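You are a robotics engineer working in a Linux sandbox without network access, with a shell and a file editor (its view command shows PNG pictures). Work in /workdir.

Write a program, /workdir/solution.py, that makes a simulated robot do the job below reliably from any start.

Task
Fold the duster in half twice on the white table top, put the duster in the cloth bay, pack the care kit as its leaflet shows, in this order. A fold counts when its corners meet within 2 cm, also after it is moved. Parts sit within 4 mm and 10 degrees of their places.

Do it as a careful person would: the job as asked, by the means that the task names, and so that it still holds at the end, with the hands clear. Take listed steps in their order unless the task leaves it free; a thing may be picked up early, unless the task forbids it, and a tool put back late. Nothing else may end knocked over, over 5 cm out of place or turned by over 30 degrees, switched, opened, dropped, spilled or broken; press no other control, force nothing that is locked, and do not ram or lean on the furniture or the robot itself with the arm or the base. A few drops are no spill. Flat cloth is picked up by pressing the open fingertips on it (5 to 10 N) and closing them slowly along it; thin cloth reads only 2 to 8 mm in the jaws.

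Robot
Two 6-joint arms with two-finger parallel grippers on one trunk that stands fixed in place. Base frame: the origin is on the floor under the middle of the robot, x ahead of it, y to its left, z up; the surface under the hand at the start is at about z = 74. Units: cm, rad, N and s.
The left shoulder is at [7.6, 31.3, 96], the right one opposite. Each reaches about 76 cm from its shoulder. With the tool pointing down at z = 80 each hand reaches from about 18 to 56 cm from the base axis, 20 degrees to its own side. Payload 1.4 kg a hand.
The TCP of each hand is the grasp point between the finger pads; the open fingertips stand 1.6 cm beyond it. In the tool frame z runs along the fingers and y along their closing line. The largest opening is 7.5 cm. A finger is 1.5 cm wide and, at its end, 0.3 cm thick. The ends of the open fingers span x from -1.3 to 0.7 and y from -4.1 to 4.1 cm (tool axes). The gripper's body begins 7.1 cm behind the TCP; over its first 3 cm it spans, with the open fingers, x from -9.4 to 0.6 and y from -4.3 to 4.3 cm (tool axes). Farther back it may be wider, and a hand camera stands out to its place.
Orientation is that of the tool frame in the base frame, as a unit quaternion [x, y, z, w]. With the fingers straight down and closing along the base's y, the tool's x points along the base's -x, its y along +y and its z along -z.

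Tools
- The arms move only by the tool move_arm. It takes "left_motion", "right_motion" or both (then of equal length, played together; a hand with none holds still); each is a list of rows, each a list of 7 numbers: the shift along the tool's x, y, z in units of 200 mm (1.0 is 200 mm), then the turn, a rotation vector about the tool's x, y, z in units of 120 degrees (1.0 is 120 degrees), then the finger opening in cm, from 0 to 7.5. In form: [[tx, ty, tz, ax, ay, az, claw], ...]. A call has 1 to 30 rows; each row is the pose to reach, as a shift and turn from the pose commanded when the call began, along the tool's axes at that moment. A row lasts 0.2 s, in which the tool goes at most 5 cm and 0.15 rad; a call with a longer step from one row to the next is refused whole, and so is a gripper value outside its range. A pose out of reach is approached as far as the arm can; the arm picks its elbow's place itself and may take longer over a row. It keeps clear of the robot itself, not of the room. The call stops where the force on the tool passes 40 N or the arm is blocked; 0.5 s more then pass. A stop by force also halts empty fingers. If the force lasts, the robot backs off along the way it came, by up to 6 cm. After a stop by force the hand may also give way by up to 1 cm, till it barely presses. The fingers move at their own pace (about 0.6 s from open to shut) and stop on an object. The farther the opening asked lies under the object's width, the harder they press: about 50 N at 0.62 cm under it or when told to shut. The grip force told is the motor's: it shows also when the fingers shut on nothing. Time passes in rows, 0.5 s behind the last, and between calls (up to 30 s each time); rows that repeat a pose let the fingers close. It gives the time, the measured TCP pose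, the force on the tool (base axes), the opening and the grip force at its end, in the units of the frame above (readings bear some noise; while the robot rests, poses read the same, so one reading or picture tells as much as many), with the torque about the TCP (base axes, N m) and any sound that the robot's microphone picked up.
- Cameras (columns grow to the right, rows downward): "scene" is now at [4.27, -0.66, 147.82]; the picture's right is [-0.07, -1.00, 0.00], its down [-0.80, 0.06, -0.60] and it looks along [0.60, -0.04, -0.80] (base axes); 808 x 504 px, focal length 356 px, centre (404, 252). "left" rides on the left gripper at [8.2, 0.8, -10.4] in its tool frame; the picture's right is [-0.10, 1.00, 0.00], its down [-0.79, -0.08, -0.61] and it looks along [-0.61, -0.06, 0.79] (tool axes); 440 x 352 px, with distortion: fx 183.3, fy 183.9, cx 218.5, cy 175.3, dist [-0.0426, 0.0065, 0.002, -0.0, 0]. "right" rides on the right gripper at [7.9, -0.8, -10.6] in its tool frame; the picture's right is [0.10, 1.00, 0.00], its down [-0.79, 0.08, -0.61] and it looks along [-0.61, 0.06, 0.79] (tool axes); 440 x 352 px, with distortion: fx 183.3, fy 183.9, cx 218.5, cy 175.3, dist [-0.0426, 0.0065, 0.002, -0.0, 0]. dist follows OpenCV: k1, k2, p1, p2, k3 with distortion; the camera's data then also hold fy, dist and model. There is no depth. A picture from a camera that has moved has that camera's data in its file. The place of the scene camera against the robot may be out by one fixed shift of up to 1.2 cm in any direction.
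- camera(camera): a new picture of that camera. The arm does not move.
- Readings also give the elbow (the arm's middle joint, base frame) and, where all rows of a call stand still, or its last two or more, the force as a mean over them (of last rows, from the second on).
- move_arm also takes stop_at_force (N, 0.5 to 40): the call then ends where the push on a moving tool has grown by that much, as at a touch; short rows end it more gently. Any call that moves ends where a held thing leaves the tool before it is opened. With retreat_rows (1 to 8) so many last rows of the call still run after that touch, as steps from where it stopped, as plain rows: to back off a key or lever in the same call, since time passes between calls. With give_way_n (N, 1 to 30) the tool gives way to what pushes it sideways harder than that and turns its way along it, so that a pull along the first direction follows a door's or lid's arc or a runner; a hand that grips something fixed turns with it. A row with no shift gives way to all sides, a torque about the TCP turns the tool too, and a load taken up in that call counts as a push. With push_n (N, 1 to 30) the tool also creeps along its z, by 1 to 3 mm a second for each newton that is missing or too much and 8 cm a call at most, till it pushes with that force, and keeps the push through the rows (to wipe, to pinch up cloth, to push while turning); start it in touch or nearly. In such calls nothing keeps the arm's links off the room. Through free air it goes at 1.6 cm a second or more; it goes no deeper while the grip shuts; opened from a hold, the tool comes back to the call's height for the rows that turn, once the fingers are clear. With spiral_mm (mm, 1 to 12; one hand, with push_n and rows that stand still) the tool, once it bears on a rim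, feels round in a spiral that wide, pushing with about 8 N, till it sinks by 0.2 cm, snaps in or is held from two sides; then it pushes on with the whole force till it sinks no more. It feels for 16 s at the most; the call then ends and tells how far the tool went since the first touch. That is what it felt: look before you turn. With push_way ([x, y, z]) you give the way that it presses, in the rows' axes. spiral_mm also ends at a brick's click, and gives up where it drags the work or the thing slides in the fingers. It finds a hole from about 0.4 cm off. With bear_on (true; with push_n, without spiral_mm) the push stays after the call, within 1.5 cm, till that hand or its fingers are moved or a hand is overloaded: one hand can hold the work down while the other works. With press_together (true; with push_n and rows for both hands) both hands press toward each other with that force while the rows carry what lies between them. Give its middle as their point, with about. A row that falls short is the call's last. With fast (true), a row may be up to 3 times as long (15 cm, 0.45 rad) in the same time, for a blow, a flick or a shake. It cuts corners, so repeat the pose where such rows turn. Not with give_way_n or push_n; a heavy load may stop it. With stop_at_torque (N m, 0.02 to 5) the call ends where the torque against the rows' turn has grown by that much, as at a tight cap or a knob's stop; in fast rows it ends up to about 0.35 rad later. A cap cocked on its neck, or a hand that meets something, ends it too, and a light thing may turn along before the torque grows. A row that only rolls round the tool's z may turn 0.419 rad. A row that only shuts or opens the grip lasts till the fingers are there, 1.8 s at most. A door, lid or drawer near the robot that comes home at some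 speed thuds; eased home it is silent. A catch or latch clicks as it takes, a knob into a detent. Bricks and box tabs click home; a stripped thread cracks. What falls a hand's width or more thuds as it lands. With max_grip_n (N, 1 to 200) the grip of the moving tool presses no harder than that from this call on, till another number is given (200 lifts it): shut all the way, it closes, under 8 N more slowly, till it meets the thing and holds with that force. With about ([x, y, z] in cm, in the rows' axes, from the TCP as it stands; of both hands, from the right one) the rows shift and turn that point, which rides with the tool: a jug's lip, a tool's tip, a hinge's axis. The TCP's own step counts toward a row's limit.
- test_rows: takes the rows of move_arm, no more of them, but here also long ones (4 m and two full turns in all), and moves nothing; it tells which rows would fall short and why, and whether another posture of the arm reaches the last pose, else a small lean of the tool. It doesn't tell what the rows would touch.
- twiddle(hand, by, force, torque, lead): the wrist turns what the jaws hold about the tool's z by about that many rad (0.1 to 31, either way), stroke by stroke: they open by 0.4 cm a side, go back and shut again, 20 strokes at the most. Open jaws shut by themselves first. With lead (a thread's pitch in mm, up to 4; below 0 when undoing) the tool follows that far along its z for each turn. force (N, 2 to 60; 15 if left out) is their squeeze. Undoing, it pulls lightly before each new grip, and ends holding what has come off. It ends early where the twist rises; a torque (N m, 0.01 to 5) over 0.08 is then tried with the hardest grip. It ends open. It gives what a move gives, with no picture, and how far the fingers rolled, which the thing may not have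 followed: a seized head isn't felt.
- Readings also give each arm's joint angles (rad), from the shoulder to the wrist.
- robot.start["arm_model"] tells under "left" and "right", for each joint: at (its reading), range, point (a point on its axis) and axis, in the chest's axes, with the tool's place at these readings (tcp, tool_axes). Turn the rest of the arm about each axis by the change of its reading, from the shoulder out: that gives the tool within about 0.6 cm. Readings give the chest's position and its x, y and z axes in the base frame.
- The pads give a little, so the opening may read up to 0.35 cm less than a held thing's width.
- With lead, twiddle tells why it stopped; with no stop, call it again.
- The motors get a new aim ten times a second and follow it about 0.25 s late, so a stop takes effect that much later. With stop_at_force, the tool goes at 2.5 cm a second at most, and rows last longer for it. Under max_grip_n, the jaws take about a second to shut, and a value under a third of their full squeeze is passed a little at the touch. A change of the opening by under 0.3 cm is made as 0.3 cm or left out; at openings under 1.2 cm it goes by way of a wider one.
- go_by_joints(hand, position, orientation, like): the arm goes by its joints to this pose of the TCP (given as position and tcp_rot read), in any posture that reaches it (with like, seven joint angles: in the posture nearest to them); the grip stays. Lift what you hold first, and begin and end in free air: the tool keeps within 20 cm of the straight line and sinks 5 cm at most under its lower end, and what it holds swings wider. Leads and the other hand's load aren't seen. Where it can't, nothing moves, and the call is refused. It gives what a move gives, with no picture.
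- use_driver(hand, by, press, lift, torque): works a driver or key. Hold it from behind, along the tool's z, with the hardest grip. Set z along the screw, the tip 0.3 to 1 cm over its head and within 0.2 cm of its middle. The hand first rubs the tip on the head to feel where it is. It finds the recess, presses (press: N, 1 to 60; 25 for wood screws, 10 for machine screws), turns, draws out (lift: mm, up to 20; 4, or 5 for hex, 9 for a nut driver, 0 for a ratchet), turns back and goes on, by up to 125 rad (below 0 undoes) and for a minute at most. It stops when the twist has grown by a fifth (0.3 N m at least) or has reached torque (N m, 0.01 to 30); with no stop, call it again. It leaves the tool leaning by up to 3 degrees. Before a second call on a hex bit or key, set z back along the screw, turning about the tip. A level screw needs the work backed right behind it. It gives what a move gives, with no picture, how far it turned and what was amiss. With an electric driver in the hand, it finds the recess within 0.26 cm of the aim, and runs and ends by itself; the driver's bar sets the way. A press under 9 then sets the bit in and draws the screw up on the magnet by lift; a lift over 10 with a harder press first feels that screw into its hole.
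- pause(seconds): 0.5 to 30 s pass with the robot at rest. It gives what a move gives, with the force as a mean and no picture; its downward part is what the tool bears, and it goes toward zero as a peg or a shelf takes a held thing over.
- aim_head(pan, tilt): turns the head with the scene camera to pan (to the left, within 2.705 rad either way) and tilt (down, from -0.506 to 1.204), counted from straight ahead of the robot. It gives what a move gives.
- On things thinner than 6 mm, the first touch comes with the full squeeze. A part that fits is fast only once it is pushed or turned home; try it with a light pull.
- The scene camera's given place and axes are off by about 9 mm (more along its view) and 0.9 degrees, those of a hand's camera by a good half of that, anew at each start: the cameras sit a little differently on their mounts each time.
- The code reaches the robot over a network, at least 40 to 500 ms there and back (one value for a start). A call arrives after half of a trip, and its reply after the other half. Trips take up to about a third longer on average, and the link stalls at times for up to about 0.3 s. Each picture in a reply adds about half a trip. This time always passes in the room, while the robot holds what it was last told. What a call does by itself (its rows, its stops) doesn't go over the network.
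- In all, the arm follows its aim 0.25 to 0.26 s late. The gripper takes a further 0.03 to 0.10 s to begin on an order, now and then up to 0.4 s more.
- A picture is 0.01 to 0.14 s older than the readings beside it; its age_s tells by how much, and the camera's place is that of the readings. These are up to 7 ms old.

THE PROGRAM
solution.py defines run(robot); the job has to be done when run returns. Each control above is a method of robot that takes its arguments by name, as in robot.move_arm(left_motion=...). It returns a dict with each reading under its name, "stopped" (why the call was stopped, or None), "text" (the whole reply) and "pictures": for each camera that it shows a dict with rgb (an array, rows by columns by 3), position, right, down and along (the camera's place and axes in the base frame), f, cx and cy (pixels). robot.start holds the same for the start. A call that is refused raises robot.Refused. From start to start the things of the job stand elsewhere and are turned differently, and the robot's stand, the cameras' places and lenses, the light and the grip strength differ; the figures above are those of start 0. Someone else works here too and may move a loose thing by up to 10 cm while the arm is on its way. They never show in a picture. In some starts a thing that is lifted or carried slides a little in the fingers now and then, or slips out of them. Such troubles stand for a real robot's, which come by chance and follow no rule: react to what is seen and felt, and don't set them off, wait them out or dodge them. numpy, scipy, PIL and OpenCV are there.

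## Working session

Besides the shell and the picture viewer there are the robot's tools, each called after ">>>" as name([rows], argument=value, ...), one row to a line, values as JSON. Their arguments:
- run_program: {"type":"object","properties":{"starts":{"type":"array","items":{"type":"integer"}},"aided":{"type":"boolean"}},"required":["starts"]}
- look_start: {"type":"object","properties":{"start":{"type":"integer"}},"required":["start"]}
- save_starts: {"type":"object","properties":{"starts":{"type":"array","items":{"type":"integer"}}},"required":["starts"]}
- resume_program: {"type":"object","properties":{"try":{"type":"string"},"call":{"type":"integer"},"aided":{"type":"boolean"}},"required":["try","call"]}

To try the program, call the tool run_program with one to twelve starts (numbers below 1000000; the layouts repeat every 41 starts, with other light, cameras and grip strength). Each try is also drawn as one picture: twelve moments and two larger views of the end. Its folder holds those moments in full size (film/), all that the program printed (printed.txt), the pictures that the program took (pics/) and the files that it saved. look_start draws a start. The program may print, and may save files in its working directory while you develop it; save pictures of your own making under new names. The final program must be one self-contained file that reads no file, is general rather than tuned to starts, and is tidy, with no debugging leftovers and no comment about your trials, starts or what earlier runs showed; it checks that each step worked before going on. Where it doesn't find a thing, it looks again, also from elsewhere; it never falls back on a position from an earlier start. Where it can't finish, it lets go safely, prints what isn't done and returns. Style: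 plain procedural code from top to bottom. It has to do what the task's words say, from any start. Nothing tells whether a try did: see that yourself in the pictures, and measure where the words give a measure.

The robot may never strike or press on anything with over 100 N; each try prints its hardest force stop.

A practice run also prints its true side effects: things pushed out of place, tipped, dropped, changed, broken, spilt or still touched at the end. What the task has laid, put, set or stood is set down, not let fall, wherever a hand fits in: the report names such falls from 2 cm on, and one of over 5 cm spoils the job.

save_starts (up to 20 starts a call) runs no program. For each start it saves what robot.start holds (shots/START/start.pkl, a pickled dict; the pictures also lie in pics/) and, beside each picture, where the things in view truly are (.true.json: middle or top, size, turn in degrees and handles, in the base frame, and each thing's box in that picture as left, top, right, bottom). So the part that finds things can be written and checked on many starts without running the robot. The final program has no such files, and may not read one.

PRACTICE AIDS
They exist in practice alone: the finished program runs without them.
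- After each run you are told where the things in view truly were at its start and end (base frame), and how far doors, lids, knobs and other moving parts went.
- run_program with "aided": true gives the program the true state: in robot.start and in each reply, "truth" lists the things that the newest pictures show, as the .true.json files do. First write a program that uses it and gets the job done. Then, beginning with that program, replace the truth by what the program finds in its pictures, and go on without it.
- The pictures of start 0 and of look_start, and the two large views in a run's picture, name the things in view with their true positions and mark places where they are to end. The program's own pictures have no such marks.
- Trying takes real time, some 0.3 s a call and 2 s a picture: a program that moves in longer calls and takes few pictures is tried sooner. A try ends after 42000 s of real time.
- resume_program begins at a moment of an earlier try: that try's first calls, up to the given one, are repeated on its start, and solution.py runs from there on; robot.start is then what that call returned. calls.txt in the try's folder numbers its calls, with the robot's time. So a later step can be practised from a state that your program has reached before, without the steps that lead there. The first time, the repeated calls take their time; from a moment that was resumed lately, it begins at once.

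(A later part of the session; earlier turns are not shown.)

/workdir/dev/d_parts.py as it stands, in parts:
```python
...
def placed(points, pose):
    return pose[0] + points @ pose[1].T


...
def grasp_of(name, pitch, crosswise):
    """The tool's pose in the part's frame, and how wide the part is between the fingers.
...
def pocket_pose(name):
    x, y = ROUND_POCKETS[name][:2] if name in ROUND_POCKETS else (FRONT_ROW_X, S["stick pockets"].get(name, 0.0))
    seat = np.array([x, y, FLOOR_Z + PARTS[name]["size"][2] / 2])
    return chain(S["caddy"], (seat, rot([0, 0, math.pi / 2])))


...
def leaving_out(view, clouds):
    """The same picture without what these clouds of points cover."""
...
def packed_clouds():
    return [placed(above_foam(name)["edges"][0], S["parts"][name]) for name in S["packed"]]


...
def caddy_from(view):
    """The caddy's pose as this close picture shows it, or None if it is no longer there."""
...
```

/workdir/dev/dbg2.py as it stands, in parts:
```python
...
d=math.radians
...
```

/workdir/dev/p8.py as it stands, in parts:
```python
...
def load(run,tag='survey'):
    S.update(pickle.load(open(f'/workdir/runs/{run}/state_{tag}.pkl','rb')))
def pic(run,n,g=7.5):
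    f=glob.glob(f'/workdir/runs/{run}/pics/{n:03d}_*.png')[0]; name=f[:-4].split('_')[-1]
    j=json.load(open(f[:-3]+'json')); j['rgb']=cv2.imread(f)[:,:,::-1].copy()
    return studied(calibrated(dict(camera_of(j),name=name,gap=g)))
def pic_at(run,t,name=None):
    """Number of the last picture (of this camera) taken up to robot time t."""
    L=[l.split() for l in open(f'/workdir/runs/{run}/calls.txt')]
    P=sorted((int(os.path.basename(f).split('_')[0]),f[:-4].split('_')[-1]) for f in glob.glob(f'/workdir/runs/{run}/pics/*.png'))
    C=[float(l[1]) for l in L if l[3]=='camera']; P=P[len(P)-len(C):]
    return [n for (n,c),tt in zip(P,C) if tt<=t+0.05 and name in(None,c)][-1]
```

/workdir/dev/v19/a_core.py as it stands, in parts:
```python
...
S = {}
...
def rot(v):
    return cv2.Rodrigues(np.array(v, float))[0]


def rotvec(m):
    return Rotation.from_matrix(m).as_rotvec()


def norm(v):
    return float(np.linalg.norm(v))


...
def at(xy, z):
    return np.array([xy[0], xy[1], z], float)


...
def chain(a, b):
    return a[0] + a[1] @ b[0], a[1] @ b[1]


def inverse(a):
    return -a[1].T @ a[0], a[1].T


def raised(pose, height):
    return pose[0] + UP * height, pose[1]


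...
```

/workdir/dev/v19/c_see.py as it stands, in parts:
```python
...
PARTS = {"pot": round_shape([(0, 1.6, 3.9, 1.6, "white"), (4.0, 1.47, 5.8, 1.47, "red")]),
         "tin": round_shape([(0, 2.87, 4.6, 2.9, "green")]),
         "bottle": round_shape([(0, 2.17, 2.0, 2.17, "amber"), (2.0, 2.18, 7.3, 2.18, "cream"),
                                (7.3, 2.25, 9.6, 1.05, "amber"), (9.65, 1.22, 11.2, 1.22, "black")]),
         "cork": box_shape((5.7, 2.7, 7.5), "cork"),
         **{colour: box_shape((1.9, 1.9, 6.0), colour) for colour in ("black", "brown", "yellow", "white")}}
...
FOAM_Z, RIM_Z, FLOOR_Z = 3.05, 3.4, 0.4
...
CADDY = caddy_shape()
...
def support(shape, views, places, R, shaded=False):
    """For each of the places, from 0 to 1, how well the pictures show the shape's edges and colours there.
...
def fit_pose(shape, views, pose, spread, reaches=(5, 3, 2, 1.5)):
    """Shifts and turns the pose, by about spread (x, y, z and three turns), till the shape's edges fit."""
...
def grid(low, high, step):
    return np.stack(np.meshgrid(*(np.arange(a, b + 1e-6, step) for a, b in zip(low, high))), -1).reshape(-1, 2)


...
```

```bash
cd /workdir/dev; cat p8.py; cat dbg3.py dbg4.py
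```

```text
import os; os.chdir('/workdir/dev')
for f in('a_core','b_cal','c_see','d_parts'): exec(open(f+'.py').read())
import pickle,glob,json,sys
np.set_printoptions(suppress=True,precision=2,linewidth=200)
TN={'pot':'touch up pot','tin':'green beeswax tin','bottle':'worktop oil bottle','cork':'cork block',**{c:c+' filler stick' for c in ("black", "brown", "yellow", "white")}}
accepted=lambda *a:True
def load(run,tag='survey'):
    S.update(pickle.load(open(f'/workdir/runs/{run}/state_{tag}.pkl','rb')))
def pic(run,n,g=7.5):
    f=glob.glob(f'/workdir/runs/{run}/pics/{n:03d}_*.png')[0]; name=f[:-4].split('_')[-1]
    j=json.load(open(f[:-3]+'json')); j['rgb']=cv2.imread(f)[:,:,::-1].copy()
    return studied(calibrated(dict(camera_of(j),name=name,gap=g)))
def pic_at(run,t,name=None):
    """Number of the last picture (of this camera) taken up to robot time t."""
    L=[l.split() for l in open(f'/workdir/runs/{run}/calls.txt')]
    P=sorted((int(os.path.basename(f).split('_')[0]),f[:-4].split('_')[-1]) for f in glob.glob(f'/workdir/runs/{run}/pics/*.png'))
    C=[float(l[1]) for l in L if l[3]=='camera']; P=P[len(P)-len(C):]
    return [n for (n,c),tt in zip(P,C) if tt<=t+0.05 and name in(None,c)][-1]

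def top(tag='',cam=None,outline=None,k=6,c=None,pts=()):
    cam=cam or picture('scene'); _N[0]+=1
    c=c if c is not None else S['zone']+[14,0]
    x1,y1=c[0]+24,c[1]+25
    X,Y=np.meshgrid(x1-np.arange(48*k)/k,y1-np.arange(50*k)/k,indexing='ij')
    im=sample(cam['rgb'],project(cam,np.stack([X,Y,0*X+74.2],-1)))[:,:,::-1].copy()
    px=lambda q:(int((y1-q[1])*k),int((x1-q[0])*k))
    t=S['truth'].get('duster'); off=gauge()
    if t:
        for i,q in enumerate(t['own_corners']):
            u=px(np.array(q[:2])+off); cv2.putText(im,str(i),(u[0]-4,u[1]+4),0,0.45,(255,0,0),1)
    if outline is not None:
        for q in corners_of(outline):
            if q['flaw']<1.5: cv2.line(im,px(q['tip']-q['inward']*2.5),px(q['tip']-q['inward']*1),(0,160,0) if q['flaw']<1 else (0,0,255),2)
    for q in pts: cv2.drawMarker(im,px(q),(0,160,0),cv2.MARKER_CROSS,9,1)
    cv2.imwrite(f's{_N[0]:03d}_T{tag}.png',im)
    print('top',_N[0],tag,tr(),'area',outline is not None and round(area_of(outline)), dists())
    return cam
def gauge():
    t=S['truth'].get('care kit caddy')
    if t and 'gauge' not in S: S['gauge']=S['caddy'][0][:2]-t['centre'][:2]
    return S.get('gauge',np.zeros(2))
def dists():
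    if not tr(): return
    C=np.array(tr()[0]); return [round(norm(C[i]-C[j]),1) for i,j in((0,1),(1,2),(2,3),(3,0),(0,2),(1,3))]
def near_corner(p):
    if not tr(): return
    E=np.array(tr()[0])[:,:2]+gauge()-p; i=int(np.linalg.norm(E,axis=1).argmin()); return i,E[i].round(1)
def resume(robot,run,tag):
    begin(robot); keepers={k:S[k] for k in('robot','last')}
    S.update(pickle.load(open(f'/workdir/runs/{run}/state_{tag}.pkl','rb'))); S.update(keepers); note(robot.start)
def mark(tag):
    note(S['robot'].pause(seconds=0.5)); dump(tag); print('MARK',tag)
def watch(hand, tag):
    keep(look(hand), hand + '_' + tag.replace(' ', '')); print(tag, tr(), dists(), gap(hand), 'tip', tip_of(hand))
def pairs(ahead):
    if not tr(): return
    C=np.array(tr()[0]); A=np.array([[*ahead,0],[*left_of(ahead),0],[0,0,1]]); m=C.mean(0); m[2]=74
    return 'in frame', ((C-m)@A.T).round(1).tolist()
def variant():
    import os
    for k in range(1000):
        try: os.mkdir(f'/tmp/variant/{k}'); return k
        except FileExistsError: pass
def set_layers(outline):
    if not tr(): return
    C=np.array(tr()[0]); o=np.argsort(C[:,0]); far,near=list(o[2:]),list(o[:2])
    mate={f:next((n for n in near if (n-f)%2),near[0]) for f in far}
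    far.sort(key=lambda f:C[f,2]+C[mate[f],2])
    S['layers']=[far[0],far[1],mate[far[1]],mate[far[0]]]
def layers(ahead):
    if not tr() or 'layers' not in S: return
    S['truth']={t['name']:t for t in S['last'].get('truth',[])} if S['last'].get('truth') and 0 else S['truth']
    C=np.array(tr()[0])[S['layers']]; A=np.array([[*ahead,0],[*left_of(ahead),0],[0,0,1]])
    return ' '.join('(%.1f %.1f %.1f)'%tuple(v) for v in ((C-C[0])@A.T)[1:])+' max %.1f'%max(dists())
def sample_view(view,tag,ahead):
    _N[0]+=1
    pickle.dump(dict(view={k:view.get(k) for k in('pose','f','c','dist','rgb','name','gap','tool')},truth=tr(),gauge=gauge(),
        S={k:v for k,v in S.items() if k in('fix','own gripper','caddy','table','parts','layers','open corner','zone','far','pose','felt table')}),open(f'v{_N[0]:03d}_{tag}.pkl','wb'))
    keep(view,tag); print(tag.upper(),layers(ahead))
def strip_err(ahead):
    if not tr(): return
    C=np.array(tr()[0]); A=np.array([[*ahead,0],[*left_of(ahead),0],[0,0,1]]); Q=(C-C.mean(0))@A.T
    o=np.argsort(-Q[:,1]); out=[]
    for pair in (o[:2],o[2:]):
        b,t=sorted(pair,key=lambda i:C[i,2]); out.append('(%.1f %.1f %.1f)'%tuple(Q[t]-Q[b]))
    return ' '.join(out)
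def side_view(hand,corner,ahead,yaw,pitch,tag):
    S['grip'][hand]=OPEN
    R=tool(yaw,pitch); cam=R@np.array([8.0,0,-12.1])
    ok=travel({hand:[holding(hand,corner+heading(yaw)*(1.5),2.6,R)]})
    view=look(hand); S['far']=(corner,ahead); sample_view(view,tag,ahead)
def samples1(end,ahead):
    S.pop('layers',None); S['ahead']=ahead
    watch('left','released'); watch('right','released'); print('FOLDED',strip_err(ahead))
def samples2(end,ahead,width):
    S['ahead']=ahead
    watch('left','released'); print('RELEASED',layers(ahead))
def ironed(hand,tip,outward):
    play([{hand:(S['aim'][hand][0]-at(outward*3.0,0),S['aim'][hand][1],OPEN)}]*4)
    view=look(hand); S['far']=(tip,outward); sample_view(view,('one' if S['folds']==1 else 'two')+hand,S['ahead'])
    print('IRONED',hand,strip_err(S['ahead']) if S['folds']==1 else layers(S['ahead']), 'moved', near_corner(tip))

def uvz(p):
    O, U = S['frame']
    q = np.atleast_2d(p) - at(O, 74)
    return np.stack([q[:, :2] @ U, q[:, :2] @ -left_of(U), q[:, 2]], 1).round(1).tolist()

def state(tag):
    if not tr(): return
    C = np.array(tr()[0])[S['layers']] + at(gauge(), 0)
    print(tag, uvz(C), 'L', uvz(tip_of('left')), gap('left'), 'max', max(dists()))

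def set_layers(U):
    C = np.array(tr()[0]); o = np.argsort(C[:, :2] @ U); far, near = list(o[2:]), list(o[:2])
    mate = {f: next((n for n in near if (n - f) % 2), near[0]) for f in far}
    far.sort(key=lambda f: C[f, 2] + C[mate[f], 2])
    S['layers'] = [far[0], far[1], mate[far[1]], mate[far[0]]]

def samples2(tag, O=None, U=None):
    keep(look('left'), 'f2' + tag)
    if O is not None:
        S['frame'] = (O, U); set_layers(U)
    state(tag.upper())

def packet_views(outline):
    middle, diagonal = diagonal_of(outline)
    U = heading(S['open corner'] + math.pi / 4); V = -left_of(U); S['far'] = (middle, diagonal, outline)
    S['grip']['left'] = OPEN
    for k, (tag, u, v, z, yaw, pitch) in enumerate((('pktop', 3, 0, 6.5, 0, 0.15), ('pklow', 3.5, 1, 2.8, 0, 0.45), ('pkcorner', 5.4, 5.4, 3, -0.785, 0.15))):
        pose = holding('left', middle + u * U + v * V, z, tool(angle_of(-U) + yaw, pitch))
        if clearance(placed(hand_points(OPEN), pose), obstacles(('duster',))) > 0.5:
            travel({'left': [pose]}) if k else go_over('left', pose)
            sample_view(look('left'), tag, U)
    withdraw(['left'])

def samples1(end, ahead):
    S.pop('layers', None); S['ahead'] = ahead; S['far'] = (end, ahead)
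    S['grip'].update(left=OPEN, right=OPEN)
    travel(facing(end, ahead, 25, [(2, 4.0)] * 2))
    for hand in SIDE: sample_view(look(hand), 'one' + hand, ahead)
    print('FOLDED', strip_err(ahead))


def hanging(tag, hands):
    keep(picture('scene'), 'hang' + tag)
    if tr():
        C = np.array(tr()[0]) + at(gauge(), 0)
        print('HANG', tag, len(hands), 'below', (tip_of(list(hands)[0])[2] - C[:, 2]).round(1), dists())

def patted(tag, corners):
    return
    for hand in corners:
        keep(look(hand), 'pat' + tag + hand)
        print('   pat', tag, hand, tip_of(hand) - at(corners[hand]['tip'], 74), S['last'][hand + '_ft_force'],
              tr() and [(np.array(c) + at(gauge() - corners[hand]['tip'], -74)).round(1).tolist() for c in tr()[0] if norm(c[:2] - corners[hand]['tip']) < 9])

def samples3(tag):
    for hand in SIDE: keep(look(hand), 'sq' + tag + hand)
    print('SQ', tag, layers(heading(0)), gap('left'), gap('right'), tip_of('left'), tip_of('right'), tr() and tr()[0][S['layers'][0]])

def tent(tag, ahead):
    sample_view(look('left'), 'tent' + tag, ahead) if tag == 'raised' else keep(look('left'), 'tent' + tag)
    if tag in ('raised', 'up'): keep(look('right'), 'tentR' + tag)
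    if tr():
        A = np.array([[*ahead, 0], [*-left_of(ahead), 0], [0, 0, 1]]); O = at(tip_of('left')[:2], 74)
        C = np.array(tr()[0])[S['layers']] + at(gauge(), 0)
        print('TENT', tag, 'top/bottom', ((C[2:] - O) @ A.T).round(1).tolist(), 'tipz %.2f' % (tip_of('left')[2] - 74), 'K', ((tip_of('right') - O) @ A.T).round(1), 'F', S['last']['left_ft_force'][2], gap('left'), gap('right'), 'far', C[0].round(1))

def near_corner3(p):
    if not tr(): return
    E = np.array(tr()[0]) + at(gauge(), 0) - p; i = int(np.linalg.norm(E, axis=1).argmin()); return i, E[i].round(1).tolist()

def show(tag, a):
    keep(look('left'), 'L' + tag)
    if not tr(): return
    A = np.array([[*a, 0], [*-left_of(a), 0], [0, 0, 1]]); O = at(S['P0'], 74)
    C = np.array(tr()[0])[S['layers']] + at(gauge(), 0)
    print('SHOW', tag, 'top/bot', ((C[2:] - O) @ A.T).round(1).tolist(), 'L', ((tip_of('left') - O) @ A.T).round(1), 'K', ((tip_of('right') - O) @ A.T).round(1),
          'in tool', ((C[2:] - tip_of('left')) @ S['pose']['left'][1]).round(1).tolist(), 'F', S['last']['left_ft_force'][2], gap('left'), gap('right'), 'far', ((C[:2] - O) @ A.T).round(1).tolist())


def more_views(hand, corner):
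    S['far'] = {hand: corner}; S['grip'][hand] = OPEN; lv = level_at(corner['tip'] + 5 * corner['inward'])
    for k, (inside, height, pitch) in enumerate(((6.5, 2.4 + 8 * lv, 0.62 - 0.5 * lv), (8, 2.2 + 3 * lv, 0.15), (7, 2.2 + 3 * lv, -0.3))):
        spot = corner['tip'] + inside * corner['inward']
        yaw = bearing(hand, spot) + np.clip(wrap(angle_of(corner["inward"]) - bearing(hand, spot)), -1.7, 1.7)
        pose = holding(hand, spot, height, tool(yaw, pitch))
        travel({hand: [pose] * 2}) if k else approach({hand: pose})
        sample_view(look(hand), 'mv%d_%d%s' % (k, S['folds'], hand), heading(S.get('open corner', 0) - math.pi / 4))
```

```bash
cd /workdir/dev; cat > t32.py <<'E'
exec(open('p8.py').read())
import re,builtins
_p=builtins.print; print=lambda *a:None
def caddy_new(view,sz=0.02):
    def support_of(pose):
        return support(CADDY, [view], pose[0][None], pose[1], shaded=True)[0] * all(np.abs(rotvec(pose[1] @ R.T)) < [0.06, 0.06, 0.1])
    p, R = S["caddy"]
    places = np.array([p + at(shift, 0) for shift in grid((-1.6, -1.6), (1.6, 1.6), 0.2)])
    likely = places[np.argsort(-support(CADDY, [view], places, R, shaded=True))[:4]]
    pose = max((fit_pose(CADDY, [view], (place, R), [0.5, 0.5, sz, 0.002, 0.002, 0.015], (4, 2, 1.5))
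                for place in (p, *likely)), key=support_of)
    return pose, support_of(pose)
E=[]
for run in sys.argv[1:]:
    tag=sorted(glob.glob(f'/workdir/runs/{run}/state_*.pkl'),key=os.path.getmtime)[-1].split('state_')[1][:-4]; load(run,tag)
    S['packed']=[]; last=None;k=0
    for l in open(f'/workdir/runs/{run}/log.txt'):
        m=re.search(r'([\d.]+) caddy 0\.\d+ \[(.*?)\] (\S+) \[',l)
        if m and 'table' not in l: S['caddy']=(np.array(m[2].split(),float),rot([0,0,math.radians(float(m[3]))])) if norm(np.array(m[2].split(),float)-S['caddy'][0])>0.5 and float(m[1])>400 else S['caddy']
        m=re.search(r' insert (\w+) pitch (\S+)',l)
        if m: k=0; pitch=math.radians(float(m[2]))
        m=re.search(r'in pocket (\w+)',l)
        if m and m[1] not in S['packed']: S['packed'].append(m[1]); S['parts'][m[1]]=pocket_pose(m[1])
        m=re.search(r'([\d.]+) servo (\w+) \[(.*?)\] \[(.*?)\] caddy \[(.*?)\] err \[(.*?)\]',l)
        if m: last=m
        if ' entered ' in l and last and k==0:
            k+=1; m=last; name=m[2]; g,w=grasp_of(name,pitch,0)
            v=pic(run,pic_at(run,float(m[1]),'right'),w)
            v=leaving_out(v,packed_clouds()+[placed(PARTS[name]['edges'][0],chain(v['tool'],inverse(g)))])
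            old=caddy_from(v); seat=chain(inverse(S['caddy']),pocket_pose(name)); seat=raised(seat,FOAM_Z-seat[0][2])
            err=np.array(m[6].split(),float); c=np.array(m[5].split(),float)
            new,s=caddy_new(v)
            truth=chain((S['caddy'][0]+c-err,S['caddy'][1]),seat)[0]
            eo,en=chain(old,seat)[0]-truth,chain(new,seat)[0]-truth
            E.append((eo,en,err-c))
            _p(run,name,'old',eo,'new',en,'%.2f'%s,'prior',err-c, l.split('entered')[1][:14])
E=np.array(E); _p(np.median(E,0)); _p(np.percentile(np.abs(E-np.median(E,0)),85,axis=0))
E
python3 t32.py 199_start24 199_start26 199_start30 199_start51 185_start11 185_start17 185_start7
```

```text
199_start24 pot old [ 0.06  0.01 -0.17] new [ 0.05 -0.   -0.11] 0.85 prior [ 0.06 -0.03 -0.03]  [1 1] -0.17 r
199_start24 tin old [ 0.04  0.05 -0.2 ] new [ 0.03  0.03 -0.15] 0.91 prior [ 0.05 -0.03 -0.08]  [1 1] -0.06 r
199_start24 bottle old [ 0.11 -0.03 -0.13] new [ 0.11 -0.02 -0.12] 0.88 prior [ 0.11 -0.12 -0.11]  [1 1] -0.14 r
199_start24 cork old [ 0.1   0.25 -0.15] new [ 0.08  0.24 -0.05] 0.86 prior [0.01 0.15 0.01]  [1 1] -0.05 r
199_start24 black old [-0.18  0.11 -0.67] new [ 0.02  0.25 -0.13] 0.80 prior [ 0.08  0.25 -0.12]  [1 1] 1.95 ri
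199_start24 brown old [-0.36  0.23 -0.58] new [-0.01  0.2  -0.34] 0.75 prior [-0.05  0.13 -0.32]  [1 1] 1.96 ri
199_start24 yellow old [ 0.17  0.1  -0.13] new [ 0.15  0.15 -0.02] 0.87 prior [-0.09  0.17 -0.08]  [-1 -1] -0.03
199_start24 white old [-0.31  0.12 -1.05] new [-0.1   0.   -0.43] 0.68 prior [ 0.05  0.22 -0.42]  [ 1 -1] 2.14 
199_start26 pot old [-0.06 -0.06  0.01] new [-0.05 -0.05 -0.03] 0.89 prior [-0.13  0.   -0.07]  [1 1] 0.09 ri
199_start26 tin old [ 0.05 -0.03  0.02] new [-0.02 -0.08 -0.  ] 0.87 prior [ 0.   -0.05 -0.05]  [1 1] 0.02 ri
199_start26 bottle old [-0.   -0.01  0.02] new [ 0. -0. -0.] 0.86 prior [-0.07  0.02 -0.04]  [1 1] 0.20 ri
199_start26 cork old [ 0.01 -0.04 -0.06] new [ 0.01 -0.04 -0.05] 0.88 prior [ 0.05 -0.02 -0.04]  [1 1] 0.04 ri
199_start26 black old [-0.33  0.14  0.1 ] new [-0.12  0.17  0.01] 0.90 prior [-0.08  0.13 -0.06]  [1 1] 0.07 ri
199_start26 brown old [-0.15  0.21 -0.47] new [0.04 0.15 0.  ] 0.72 prior [ 0.03  0.11 -0.02]  [1 1] 1.86 ri
199_start26 brown old [-0.26  0.16 -0.24] new [ 0.09  0.14 -0.05] 0.71 prior [ 0.04  0.07 -0.08]  [1 1] 1.77 ri
199_start26 yellow old [-0.03  0.11 -0.25] new [0.11 0.05 0.09] 0.75 prior [-0.03  0.03  0.06]  [1 1] 1.81 ri
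199_start26 white old [ 0.04  0.08 -0.36] new [-0.09  0.08  0.03] 0.81 prior [-0.05  0.14  0.02]  [1 1] 0.30 ri
199_start30 pot old [ 0.07 -0.08 -0.34] new [-0.01 -0.09 -0.21] 0.81 prior [ 0.03 -0.01 -0.11]  [1 1] -0.06 r
199_start30 tin old [ 0.05  0.05 -0.23] new [ 0.04  0.03 -0.14] 0.90 prior [-0.02  0.13  0.02]  [1 1] -0.20 r
199_start30 bottle old [-0.03 -0.12 -0.21] new [-0.02 -0.09 -0.07] 0.87 prior [-0.1  -0.06 -0.02]  [1 1] -0.21 r
199_start30 cork old [-0.04  0.12 -0.33] new [ 0.12  0.16 -0.06] 0.77 prior [-0.22  0.16 -0.04]  [1 1] 1.67 ri
199_start30 black old [-0.23  0.01 -0.85] new [-0.09  0.15 -0.14] 0.83 prior [-0.13  0.09 -0.08]  [1 1] 2.29 ri
199_start30 brown old [-0.21 -0.26 -0.28] new [-0.25 -0.27 -0.13] 0.77 prior [-0.19 -0.13 -0.07]  [1 1] 1.72 ri
199_start30 yellow old [-0.15  0.04 -0.05] new [-0.17  0.13  0.25] 0.72 prior [-0.35  0.27  0.27]  [-1 -1] 0.04 
199_start30 white old [ 0.2   0.07 -0.25] new [-0.    0.1  -0.01] 0.88 prior [-0.04  0.22 -0.01]  [-1  1] 1.74 
199_start51 pot old [ 0.07 -0.04 -0.21] new [ 0.06 -0.03 -0.14] 0.87 prior [ 0.19 -0.09 -0.06]  [1 1] -0.26 r
199_start51 tin old [ 0.08  0.   -0.13] new [ 0.08  0.   -0.09] 0.91 prior [ 0.14 -0.02  0.  ]  [1 1] -0.23 r
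199_start51 bottle old [ 0.07  0.05 -0.07] new [ 0.07  0.05 -0.06] 0.88 prior [ 0.17 -0.07 -0.05]  [1 1] -0.21 r
199_start51 cork old [ 0.16 -0.04 -0.22] new [ 0.14 -0.04 -0.14] 0.90 prior [ 0.17 -0.01 -0.12]  [1 1] -0.15 r
199_start51 black old [-0.07 -0.1  -0.63] new [0.09 0.08 0.01] 0.84 prior [ 0.19 -0.06  0.04]  [1 1] -0.13 r
199_start51 brown old [ 0.12 -0.21 -0.25] new [ 0.07 -0.12 -0.09] 0.83 prior [ 0.17 -0.08 -0.07]  [1 1] -0.24 r
199_start51 yellow old [ 0.09 -0.03 -0.15] new [ 0.08 -0.02 -0.13] 0.87 prior [ 0.07  0.03 -0.16]  [-1 -1] 1.56 
199_start51 white old [ 0.15 -0.13 -0.3 ] new [ 0.02 -0.04 -0.14] 0.87 prior [ 0.06 -0.04 -0.18]  [-1 -1] 1.51 
185_start11 pot old [ 0.05 -0.08  0.04] new [ 0.07 -0.07  0.01] 0.88 prior [-0.04 -0.12 -0.02]  [1 1] -0.17 r
185_start11 tin old [ 0.11 -0.03  0.05] new [ 0.11 -0.02  0.03] 0.88 prior [ 0.08 -0.15 -0.02]  [1 1] -0.25 r
185_start11 bottle old [-0.11  0.06  0.09] new [-0.11  0.03 -0.  ] 0.87 prior [-0.03 -0.12 -0.04]  [1 1] -0.23 r
185_start11 cork old [-0.03 -0.11  0.06] new [-0.02 -0.1   0.05] 0.84 prior [-0.13 -0.12  0.  ]  [1 1] -0.05 r
185_start11 black old [-0.1   0.01 -0.54] new [0.06 0.17 0.01] 0.82 prior [-0.08 -0.04 -0.03]  [1 1] -0.03 r
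185_start11 brown old [-0.13  0.26 -0.28] new [-0.11  0.23  0.03] 0.77 prior [0.05 0.04 0.02]  [1 1] 1.70 ri
185_start11 yellow old [0.07 0.16 0.02] new [ 0.08  0.13 -0.04] 0.88 prior [-0.1   0.18 -0.05]  [-1 -1] -0.04
185_start11 white old [ 0.09  0.06 -0.44] new [-0.01  0.02 -0.03] 0.79 prior [ 0.    0.02 -0.04]  [1 1] 1.73 ri
185_start17 pot old [ 0.24  0.01 -0.22] new [ 0.18 -0.01 -0.1 ] 0.89 prior [ 0.2   0.   -0.02]  [1 1] -0.13 r
185_start17 tin old [ 0.16  0.02 -0.17] new [ 0.07 -0.04 -0.08] 0.90 prior [0.1  0.   0.02]  [1 1] -0.22 r
185_start17 bottle old [ 0.03  0.01 -0.27] new [ 0.04 -0.05 -0.14] 0.83 prior [-0.07  0.11 -0.09]  [1 1] 0.08 ri
185_start17 cork old [-0.13  0.04 -0.02] new [-0.15  0.04  0.03] 0.84 prior [-0.25  0.02  0.17]  [1 1] 0.08 ri
185_start17 black old [-0.12  0.04 -0.08] new [-0.32  0.01 -0.02] 0.87 prior [ 0.01 -0.04  0.02]  [1 1] -0.04 r
185_start17 brown old [-0.28  0.11 -0.65] new [-0.02  0.05 -0.04] 0.66 prior [ 0.01 -0.09  0.  ]  [1 1] -0.02 r
185_start17 yellow old [ 0.    0.06 -0.15] new [ 0.01  0.06 -0.09] 0.73 prior [-0.1   0.1  -0.07]  [1 1] 1.75 ri
185_start17 white old [-0.04  0.11 -0.79] new [ 0.02 -0.13  0.04] 0.73 prior [-0.05  0.08  0.06]  [1 1] 2.04 ri
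185_start17 white old [-0.01  0.18 -0.88] new [ 0.05 -0.07 -0.  ] 0.72 prior [-0.06  0.18  0.03]  [1 1] 0.09 ri
185_start7 pot old [ 0.01  0.14 -0.05] new [ 0.01  0.14 -0.07] 0.88 prior [-0.02  0.02 -0.13]  [1 1] -0.07 r
185_start7 tin old [ 0.18 -0.02  0.01] new [ 0.19 -0.02 -0.02] 0.87 prior [ 0.13 -0.01 -0.06]  [1 1] -0.11 r
185_start7 bottle old [0.01 0.07 0.01] new [ 0.01  0.06 -0.02] 0.85 prior [ 0.05 -0.07 -0.04]  [1 1] 0.01 ri
185_start7 cork old [ 0.06  0.09 -0.07] new [ 0.06  0.1  -0.11] 0.87 prior [-0.05 -0.1  -0.14]  [1 1] -0.01 r
185_start7 black old [-0.11  0.01 -0.77] new [ 0.08  0.18 -0.23] 0.84 prior [-0.1   0.08 -0.26]  [1 1] -0.01 r
185_start7 brown old [-0.09  0.4  -0.41] new [ 0.17  0.36 -0.03] 0.85 prior [ 0.04  0.25 -0.08]  [1 1] 0.06 ri
185_start7 yellow old [ 0.01 -0.04 -0.32] new [ 0.01 -0.06 -0.36] 0.85 prior [-0.14 -0.04 -0.4 ]  [-1 -1] 1.62 
185_start7 white old [ 0.1   0.14 -0.12] new [ 0.06  0.16 -0.11] 0.83 prior [-0.1   0.2  -0.15]  [-1 -1] -0.04
[[ 0.01  0.04 -0.21]
 [ 0.04  0.03 -0.05]
 [-0.01  0.01 -0.04]]
[[0.19 0.16 0.35]
 [0.14 0.14 0.1 ]
 [0.18 0.16 0.1 ]]
```

```bash
cd /workdir/runs; grep -h "stood" 199*/log.txt | grep "gap 1\.[5-9]" | awk '{print $(NF-2),$(NF-1)}' | sort -k2 -n | head -8; for r in 199* 185* 184*; do grep -h -A1 "in pocket" $r/log.txt | grep -v '^--' | paste - - | awk -v r=$r '{n[$4]++; s[$4]=s[$4]" | "$5" "$7" f"$NF} END{for(k in n) if(n[k]>1) print r,k,s[k]}'; done; grep -h -A1 "in pocket" 199*/log.txt 185*/log.txt | grep -v '^--' | paste - - | awk '{print $4,$5,$7,$NF,$5-$NF}' | sort -k5 -n | head -30
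```

```text
1.52 0.0
1.58 0.0
1.84 16.7
1.84 16.9
1.85 16.9
1.86 16.9
1.86 17.2
1.87 17.2
185_start16 white  | 0.39 0.15 f0.49 | 0.71 0.15 f0.58 | 0.52 0.30 f0.55
white 0.39 0.15 0.49 -0.1
white 0.43 0.30 0.49 -0.06
white 0.53 0.30 0.58 -0.05
yellow 0.46 0.30 0.51 -0.05
white 0.51 0.45 0.54 -0.03
white 0.52 0.30 0.55 -0.03
white 0.40 0.30 0.42 -0.02
white 0.39 -0.15 0.40 -0.01
brown 0.57 0.30 0.57 0
brown 0.54 0.45 0.53 0.01
brown 0.60 0.30 0.59 0.01
brown 0.57 0.15 0.55 0.02
brown 0.58 0.30 0.56 0.02
yellow 0.53 0.00 0.50 0.03
yellow 0.53 0.15 0.50 0.03
cork 0.76 0.15 0.72 0.04
white 0.54 0.15 0.50 0.04
white 0.68 0.00 0.64 0.04
yellow 0.58 0.30 0.54 0.04
brown 0.60 0.15 0.55 0.05
brown 0.65 0.30 0.60 0.05
white 0.49 0.00 0.44 0.05
white 0.73 0.00 0.68 0.05
brown 0.68 0.15 0.62 0.06
cork 0.54 0.00 0.48 0.06
brown 0.65 0.30 0.58 0.07
white 0.73 -0.15 0.66 0.07
yellow 0.62 0.15 0.55 0.07
black 0.60 0.45 0.52 0.08
cork 0.54 0.00 0.46 0.08
```

```bash
cd /workdir/runs; sed -n 628,684p 199_start24/log.txt | grep "in hand"; echo; for r in 199*; do awk '/ insert |shift (left|right)/{n=($2=="insert")?$3:$4} /in hand/{print n,$4}' $r/log.txt; done | sort -k1,1 -k2,2n | awk '{a[$1]=a[$1]" "$2} END{for(k in a) print k, substr(a[k],1,200)}'; grep -n -A14 "REL" 199_start43/log.txt | cut -c1-250 | head -60; cat 199_start43/printed.txt | tail
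```

```text
1828.5 in hand 0.56 [-0.64  0.    2.58] [0. 0. 0.] [0. 0. 0.]
1835.5 in hand 0.56 [-0.64  0.    2.58] [0. 0. 0.] [0. 0. 0.]
1845.0 in hand 0.32 [-0.64  0.    2.58] [0.14 0.   0.02] [ 0.  -0.1  0. ]
1852.4 in hand 0.37 [-0.5  0.   2.6] [0. 0. 0.] [0. 0. 0.]
1860.7 in hand 0.31 [-0.5  0.   2.6] [0. 0. 0.] [0. 0. 0.]
1869.8 in hand 0.26 [-0.5  0.   2.6] [0.13 0.   0.51] [-0.   -1.05  0.01]

tin  0.47 0.58 0.60 0.63 0.64 0.65 0.66 0.67 0.68 0.68 0.69 0.70 0.71 0.72 0.72 0.73 0.73 0.73 0.73 0.74 0.75 0.75 0.75 0.76 0.76 0.76 0.77 0.77 0.77 0.78 0.78 0.78 0.78 0.79 0.79 0.79 0.79 0.79 0.80 0.80
brown  0.09 0.38 0.46 0.47 0.50 0.50 0.51 0.52 0.53 0.55 0.56 0.57 0.60 0.61 0.61 0.61 0.63 0.65 0.65 0.66 0.67 0.67 0.67 0.67 0.68 0.68 0.68 0.69 0.69 0.69 0.69 0.69 0.70 0.71 0.72 0.72 0.72 0.73 0.73 0.73
yellow  0.45 0.48 0.56 0.56 0.56 0.58 0.59 0.61 0.62 0.62 0.62 0.62 0.63 0.64 0.65 0.65 0.65 0.65 0.66 0.66 0.68 0.68 0.69 0.69 0.69 0.70 0.70 0.71 0.71 0.71 0.71 0.72 0.72 0.73 0.73 0.74 0.74 0.74 0.74 0.74
white  0.26 0.30 0.31 0.32 0.32 0.34 0.35 0.36 0.37 0.43 0.44 0.45 0.45 0.46 0.47 0.48 0.50 0.50 0.51 0.51 0.51 0.52 0.53 0.55 0.56 0.56 0.56 0.56 0.57 0.58 0.58 0.58 0.59 0.60 0.61 0.62 0.63 0.64 0.64 0.65
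cork  0.32 0.38 0.43 0.61 0.62 0.63 0.64 0.65 0.65 0.65 0.67 0.68 0.70 0.70 0.70 0.71 0.71 0.72 0.72 0.72 0.72 0.73 0.73 0.73 0.73 0.74 0.75 0.77 0.77 0.77 0.78 0.78 0.78 0.79 0.79 0.79 0.80 0.80 0.80 0.81
pot  0.52 0.53 0.55 0.55 0.56 0.57 0.61 0.63 0.63 0.63 0.63 0.64 0.64 0.64 0.65 0.65 0.66 0.66 0.66 0.66 0.68 0.68 0.68 0.69 0.70 0.70 0.70 0.71 0.71 0.72 0.73 0.74 0.74 0.74 0.75 0.76 0.77 0.77 0.77 0.78
bottle  0.48 0.50 0.57 0.58 0.62 0.62 0.63 0.65 0.66 0.66 0.67 0.67 0.68 0.69 0.69 0.69 0.69 0.69 0.69 0.70 0.70 0.71 0.72 0.73 0.74 0.74 0.74 0.75 0.75 0.75 0.76 0.76 0.77 0.77 0.77 0.78 0.79 0.79 0.79 0.79
black  0.10 0.43 0.51 0.55 0.56 0.60 0.60 0.61 0.61 0.62 0.63 0.64 0.64 0.64 0.65 0.65 0.65 0.66 0.66 0.66 0.67 0.67 0.68 0.69 0.69 0.70 0.70 0.70 0.71 0.72 0.72 0.72 0.72 0.72 0.72 0.72 0.72 0.73 0.73 0.74
443:1312.2 RELEASED (-0.9 0.3 0.0) (2.3 -0.2 0.0) (-0.2 0.1 0.2) max 3.3
444-1319.7 corner left 0.55 [42.44  6.77] [0. 0.] 0.00 (3, array([ 1.2, -0.9])) 
445-1319.7 CHK2LEFT (-0.9 0.3 0.0) (2.3 -0.2 0.0) (-0.2 0.1 0.2) max 3.3
446-1319.7 MEASURE 2 left None
447-1319.7 VERDICT 2 False [0.3, 2.6, 3.3, 0.9, 2.3, 0.7]
448-1329.9 top 128 loop ([[44.4, 5.6, 74.1], [44.2, 5.8, 74.3], [46.6, 4.8, 74.1], [43.6, 6.1, 74.1]], 0.28, 76.7) area 220 [0.3, 2.6, 3.3, 0.9, 2.3, 0.7]
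449-1329.9 Not done: folding the duster and putting it in the cloth bay (time).
450-1331.2 shift left pot pitch 20 cost 0.75 [32.86 46.05 76.9 ] [ 32.86 -14.04  76.9 ]
451-1334.5 look pot 0.68 [ 0.1  -0.13 -0.  ] [33.0, 45.8, 76.9]
452-1337.2 look pot 0.65 [-0.13 -0.07 -0.  ] [33.0, 45.8, 76.9]
453-1340.3 gripped left p [32.27 45.65 78.99] aim [32.34 45.35 79.15] F [0.4, -0.5, 0.3] T [0.01, -0.03, -0.05] gap 3.09 53.7 None
454-1340.3 in hand 0.55 [ 0.17 -0.    2.14] [0. 0. 0.] [0. 0. 0.]
455-1342.5    PLAY stopped in row 7 (left hand): the held thing left the tool; the commanded pose is now the measured one []
456-1345.3 search pot 1 0.36 [33.9 48.3 76.9] 0.31 [34.4 48.8 75.6] [34.3, 48.2, 75.6]
457-1352.3 search pot 3 0.38 [33.9 48.5 76.9] 0.49 [34.4 48.3 75.6] [34.3, 48.2, 75.6]
```

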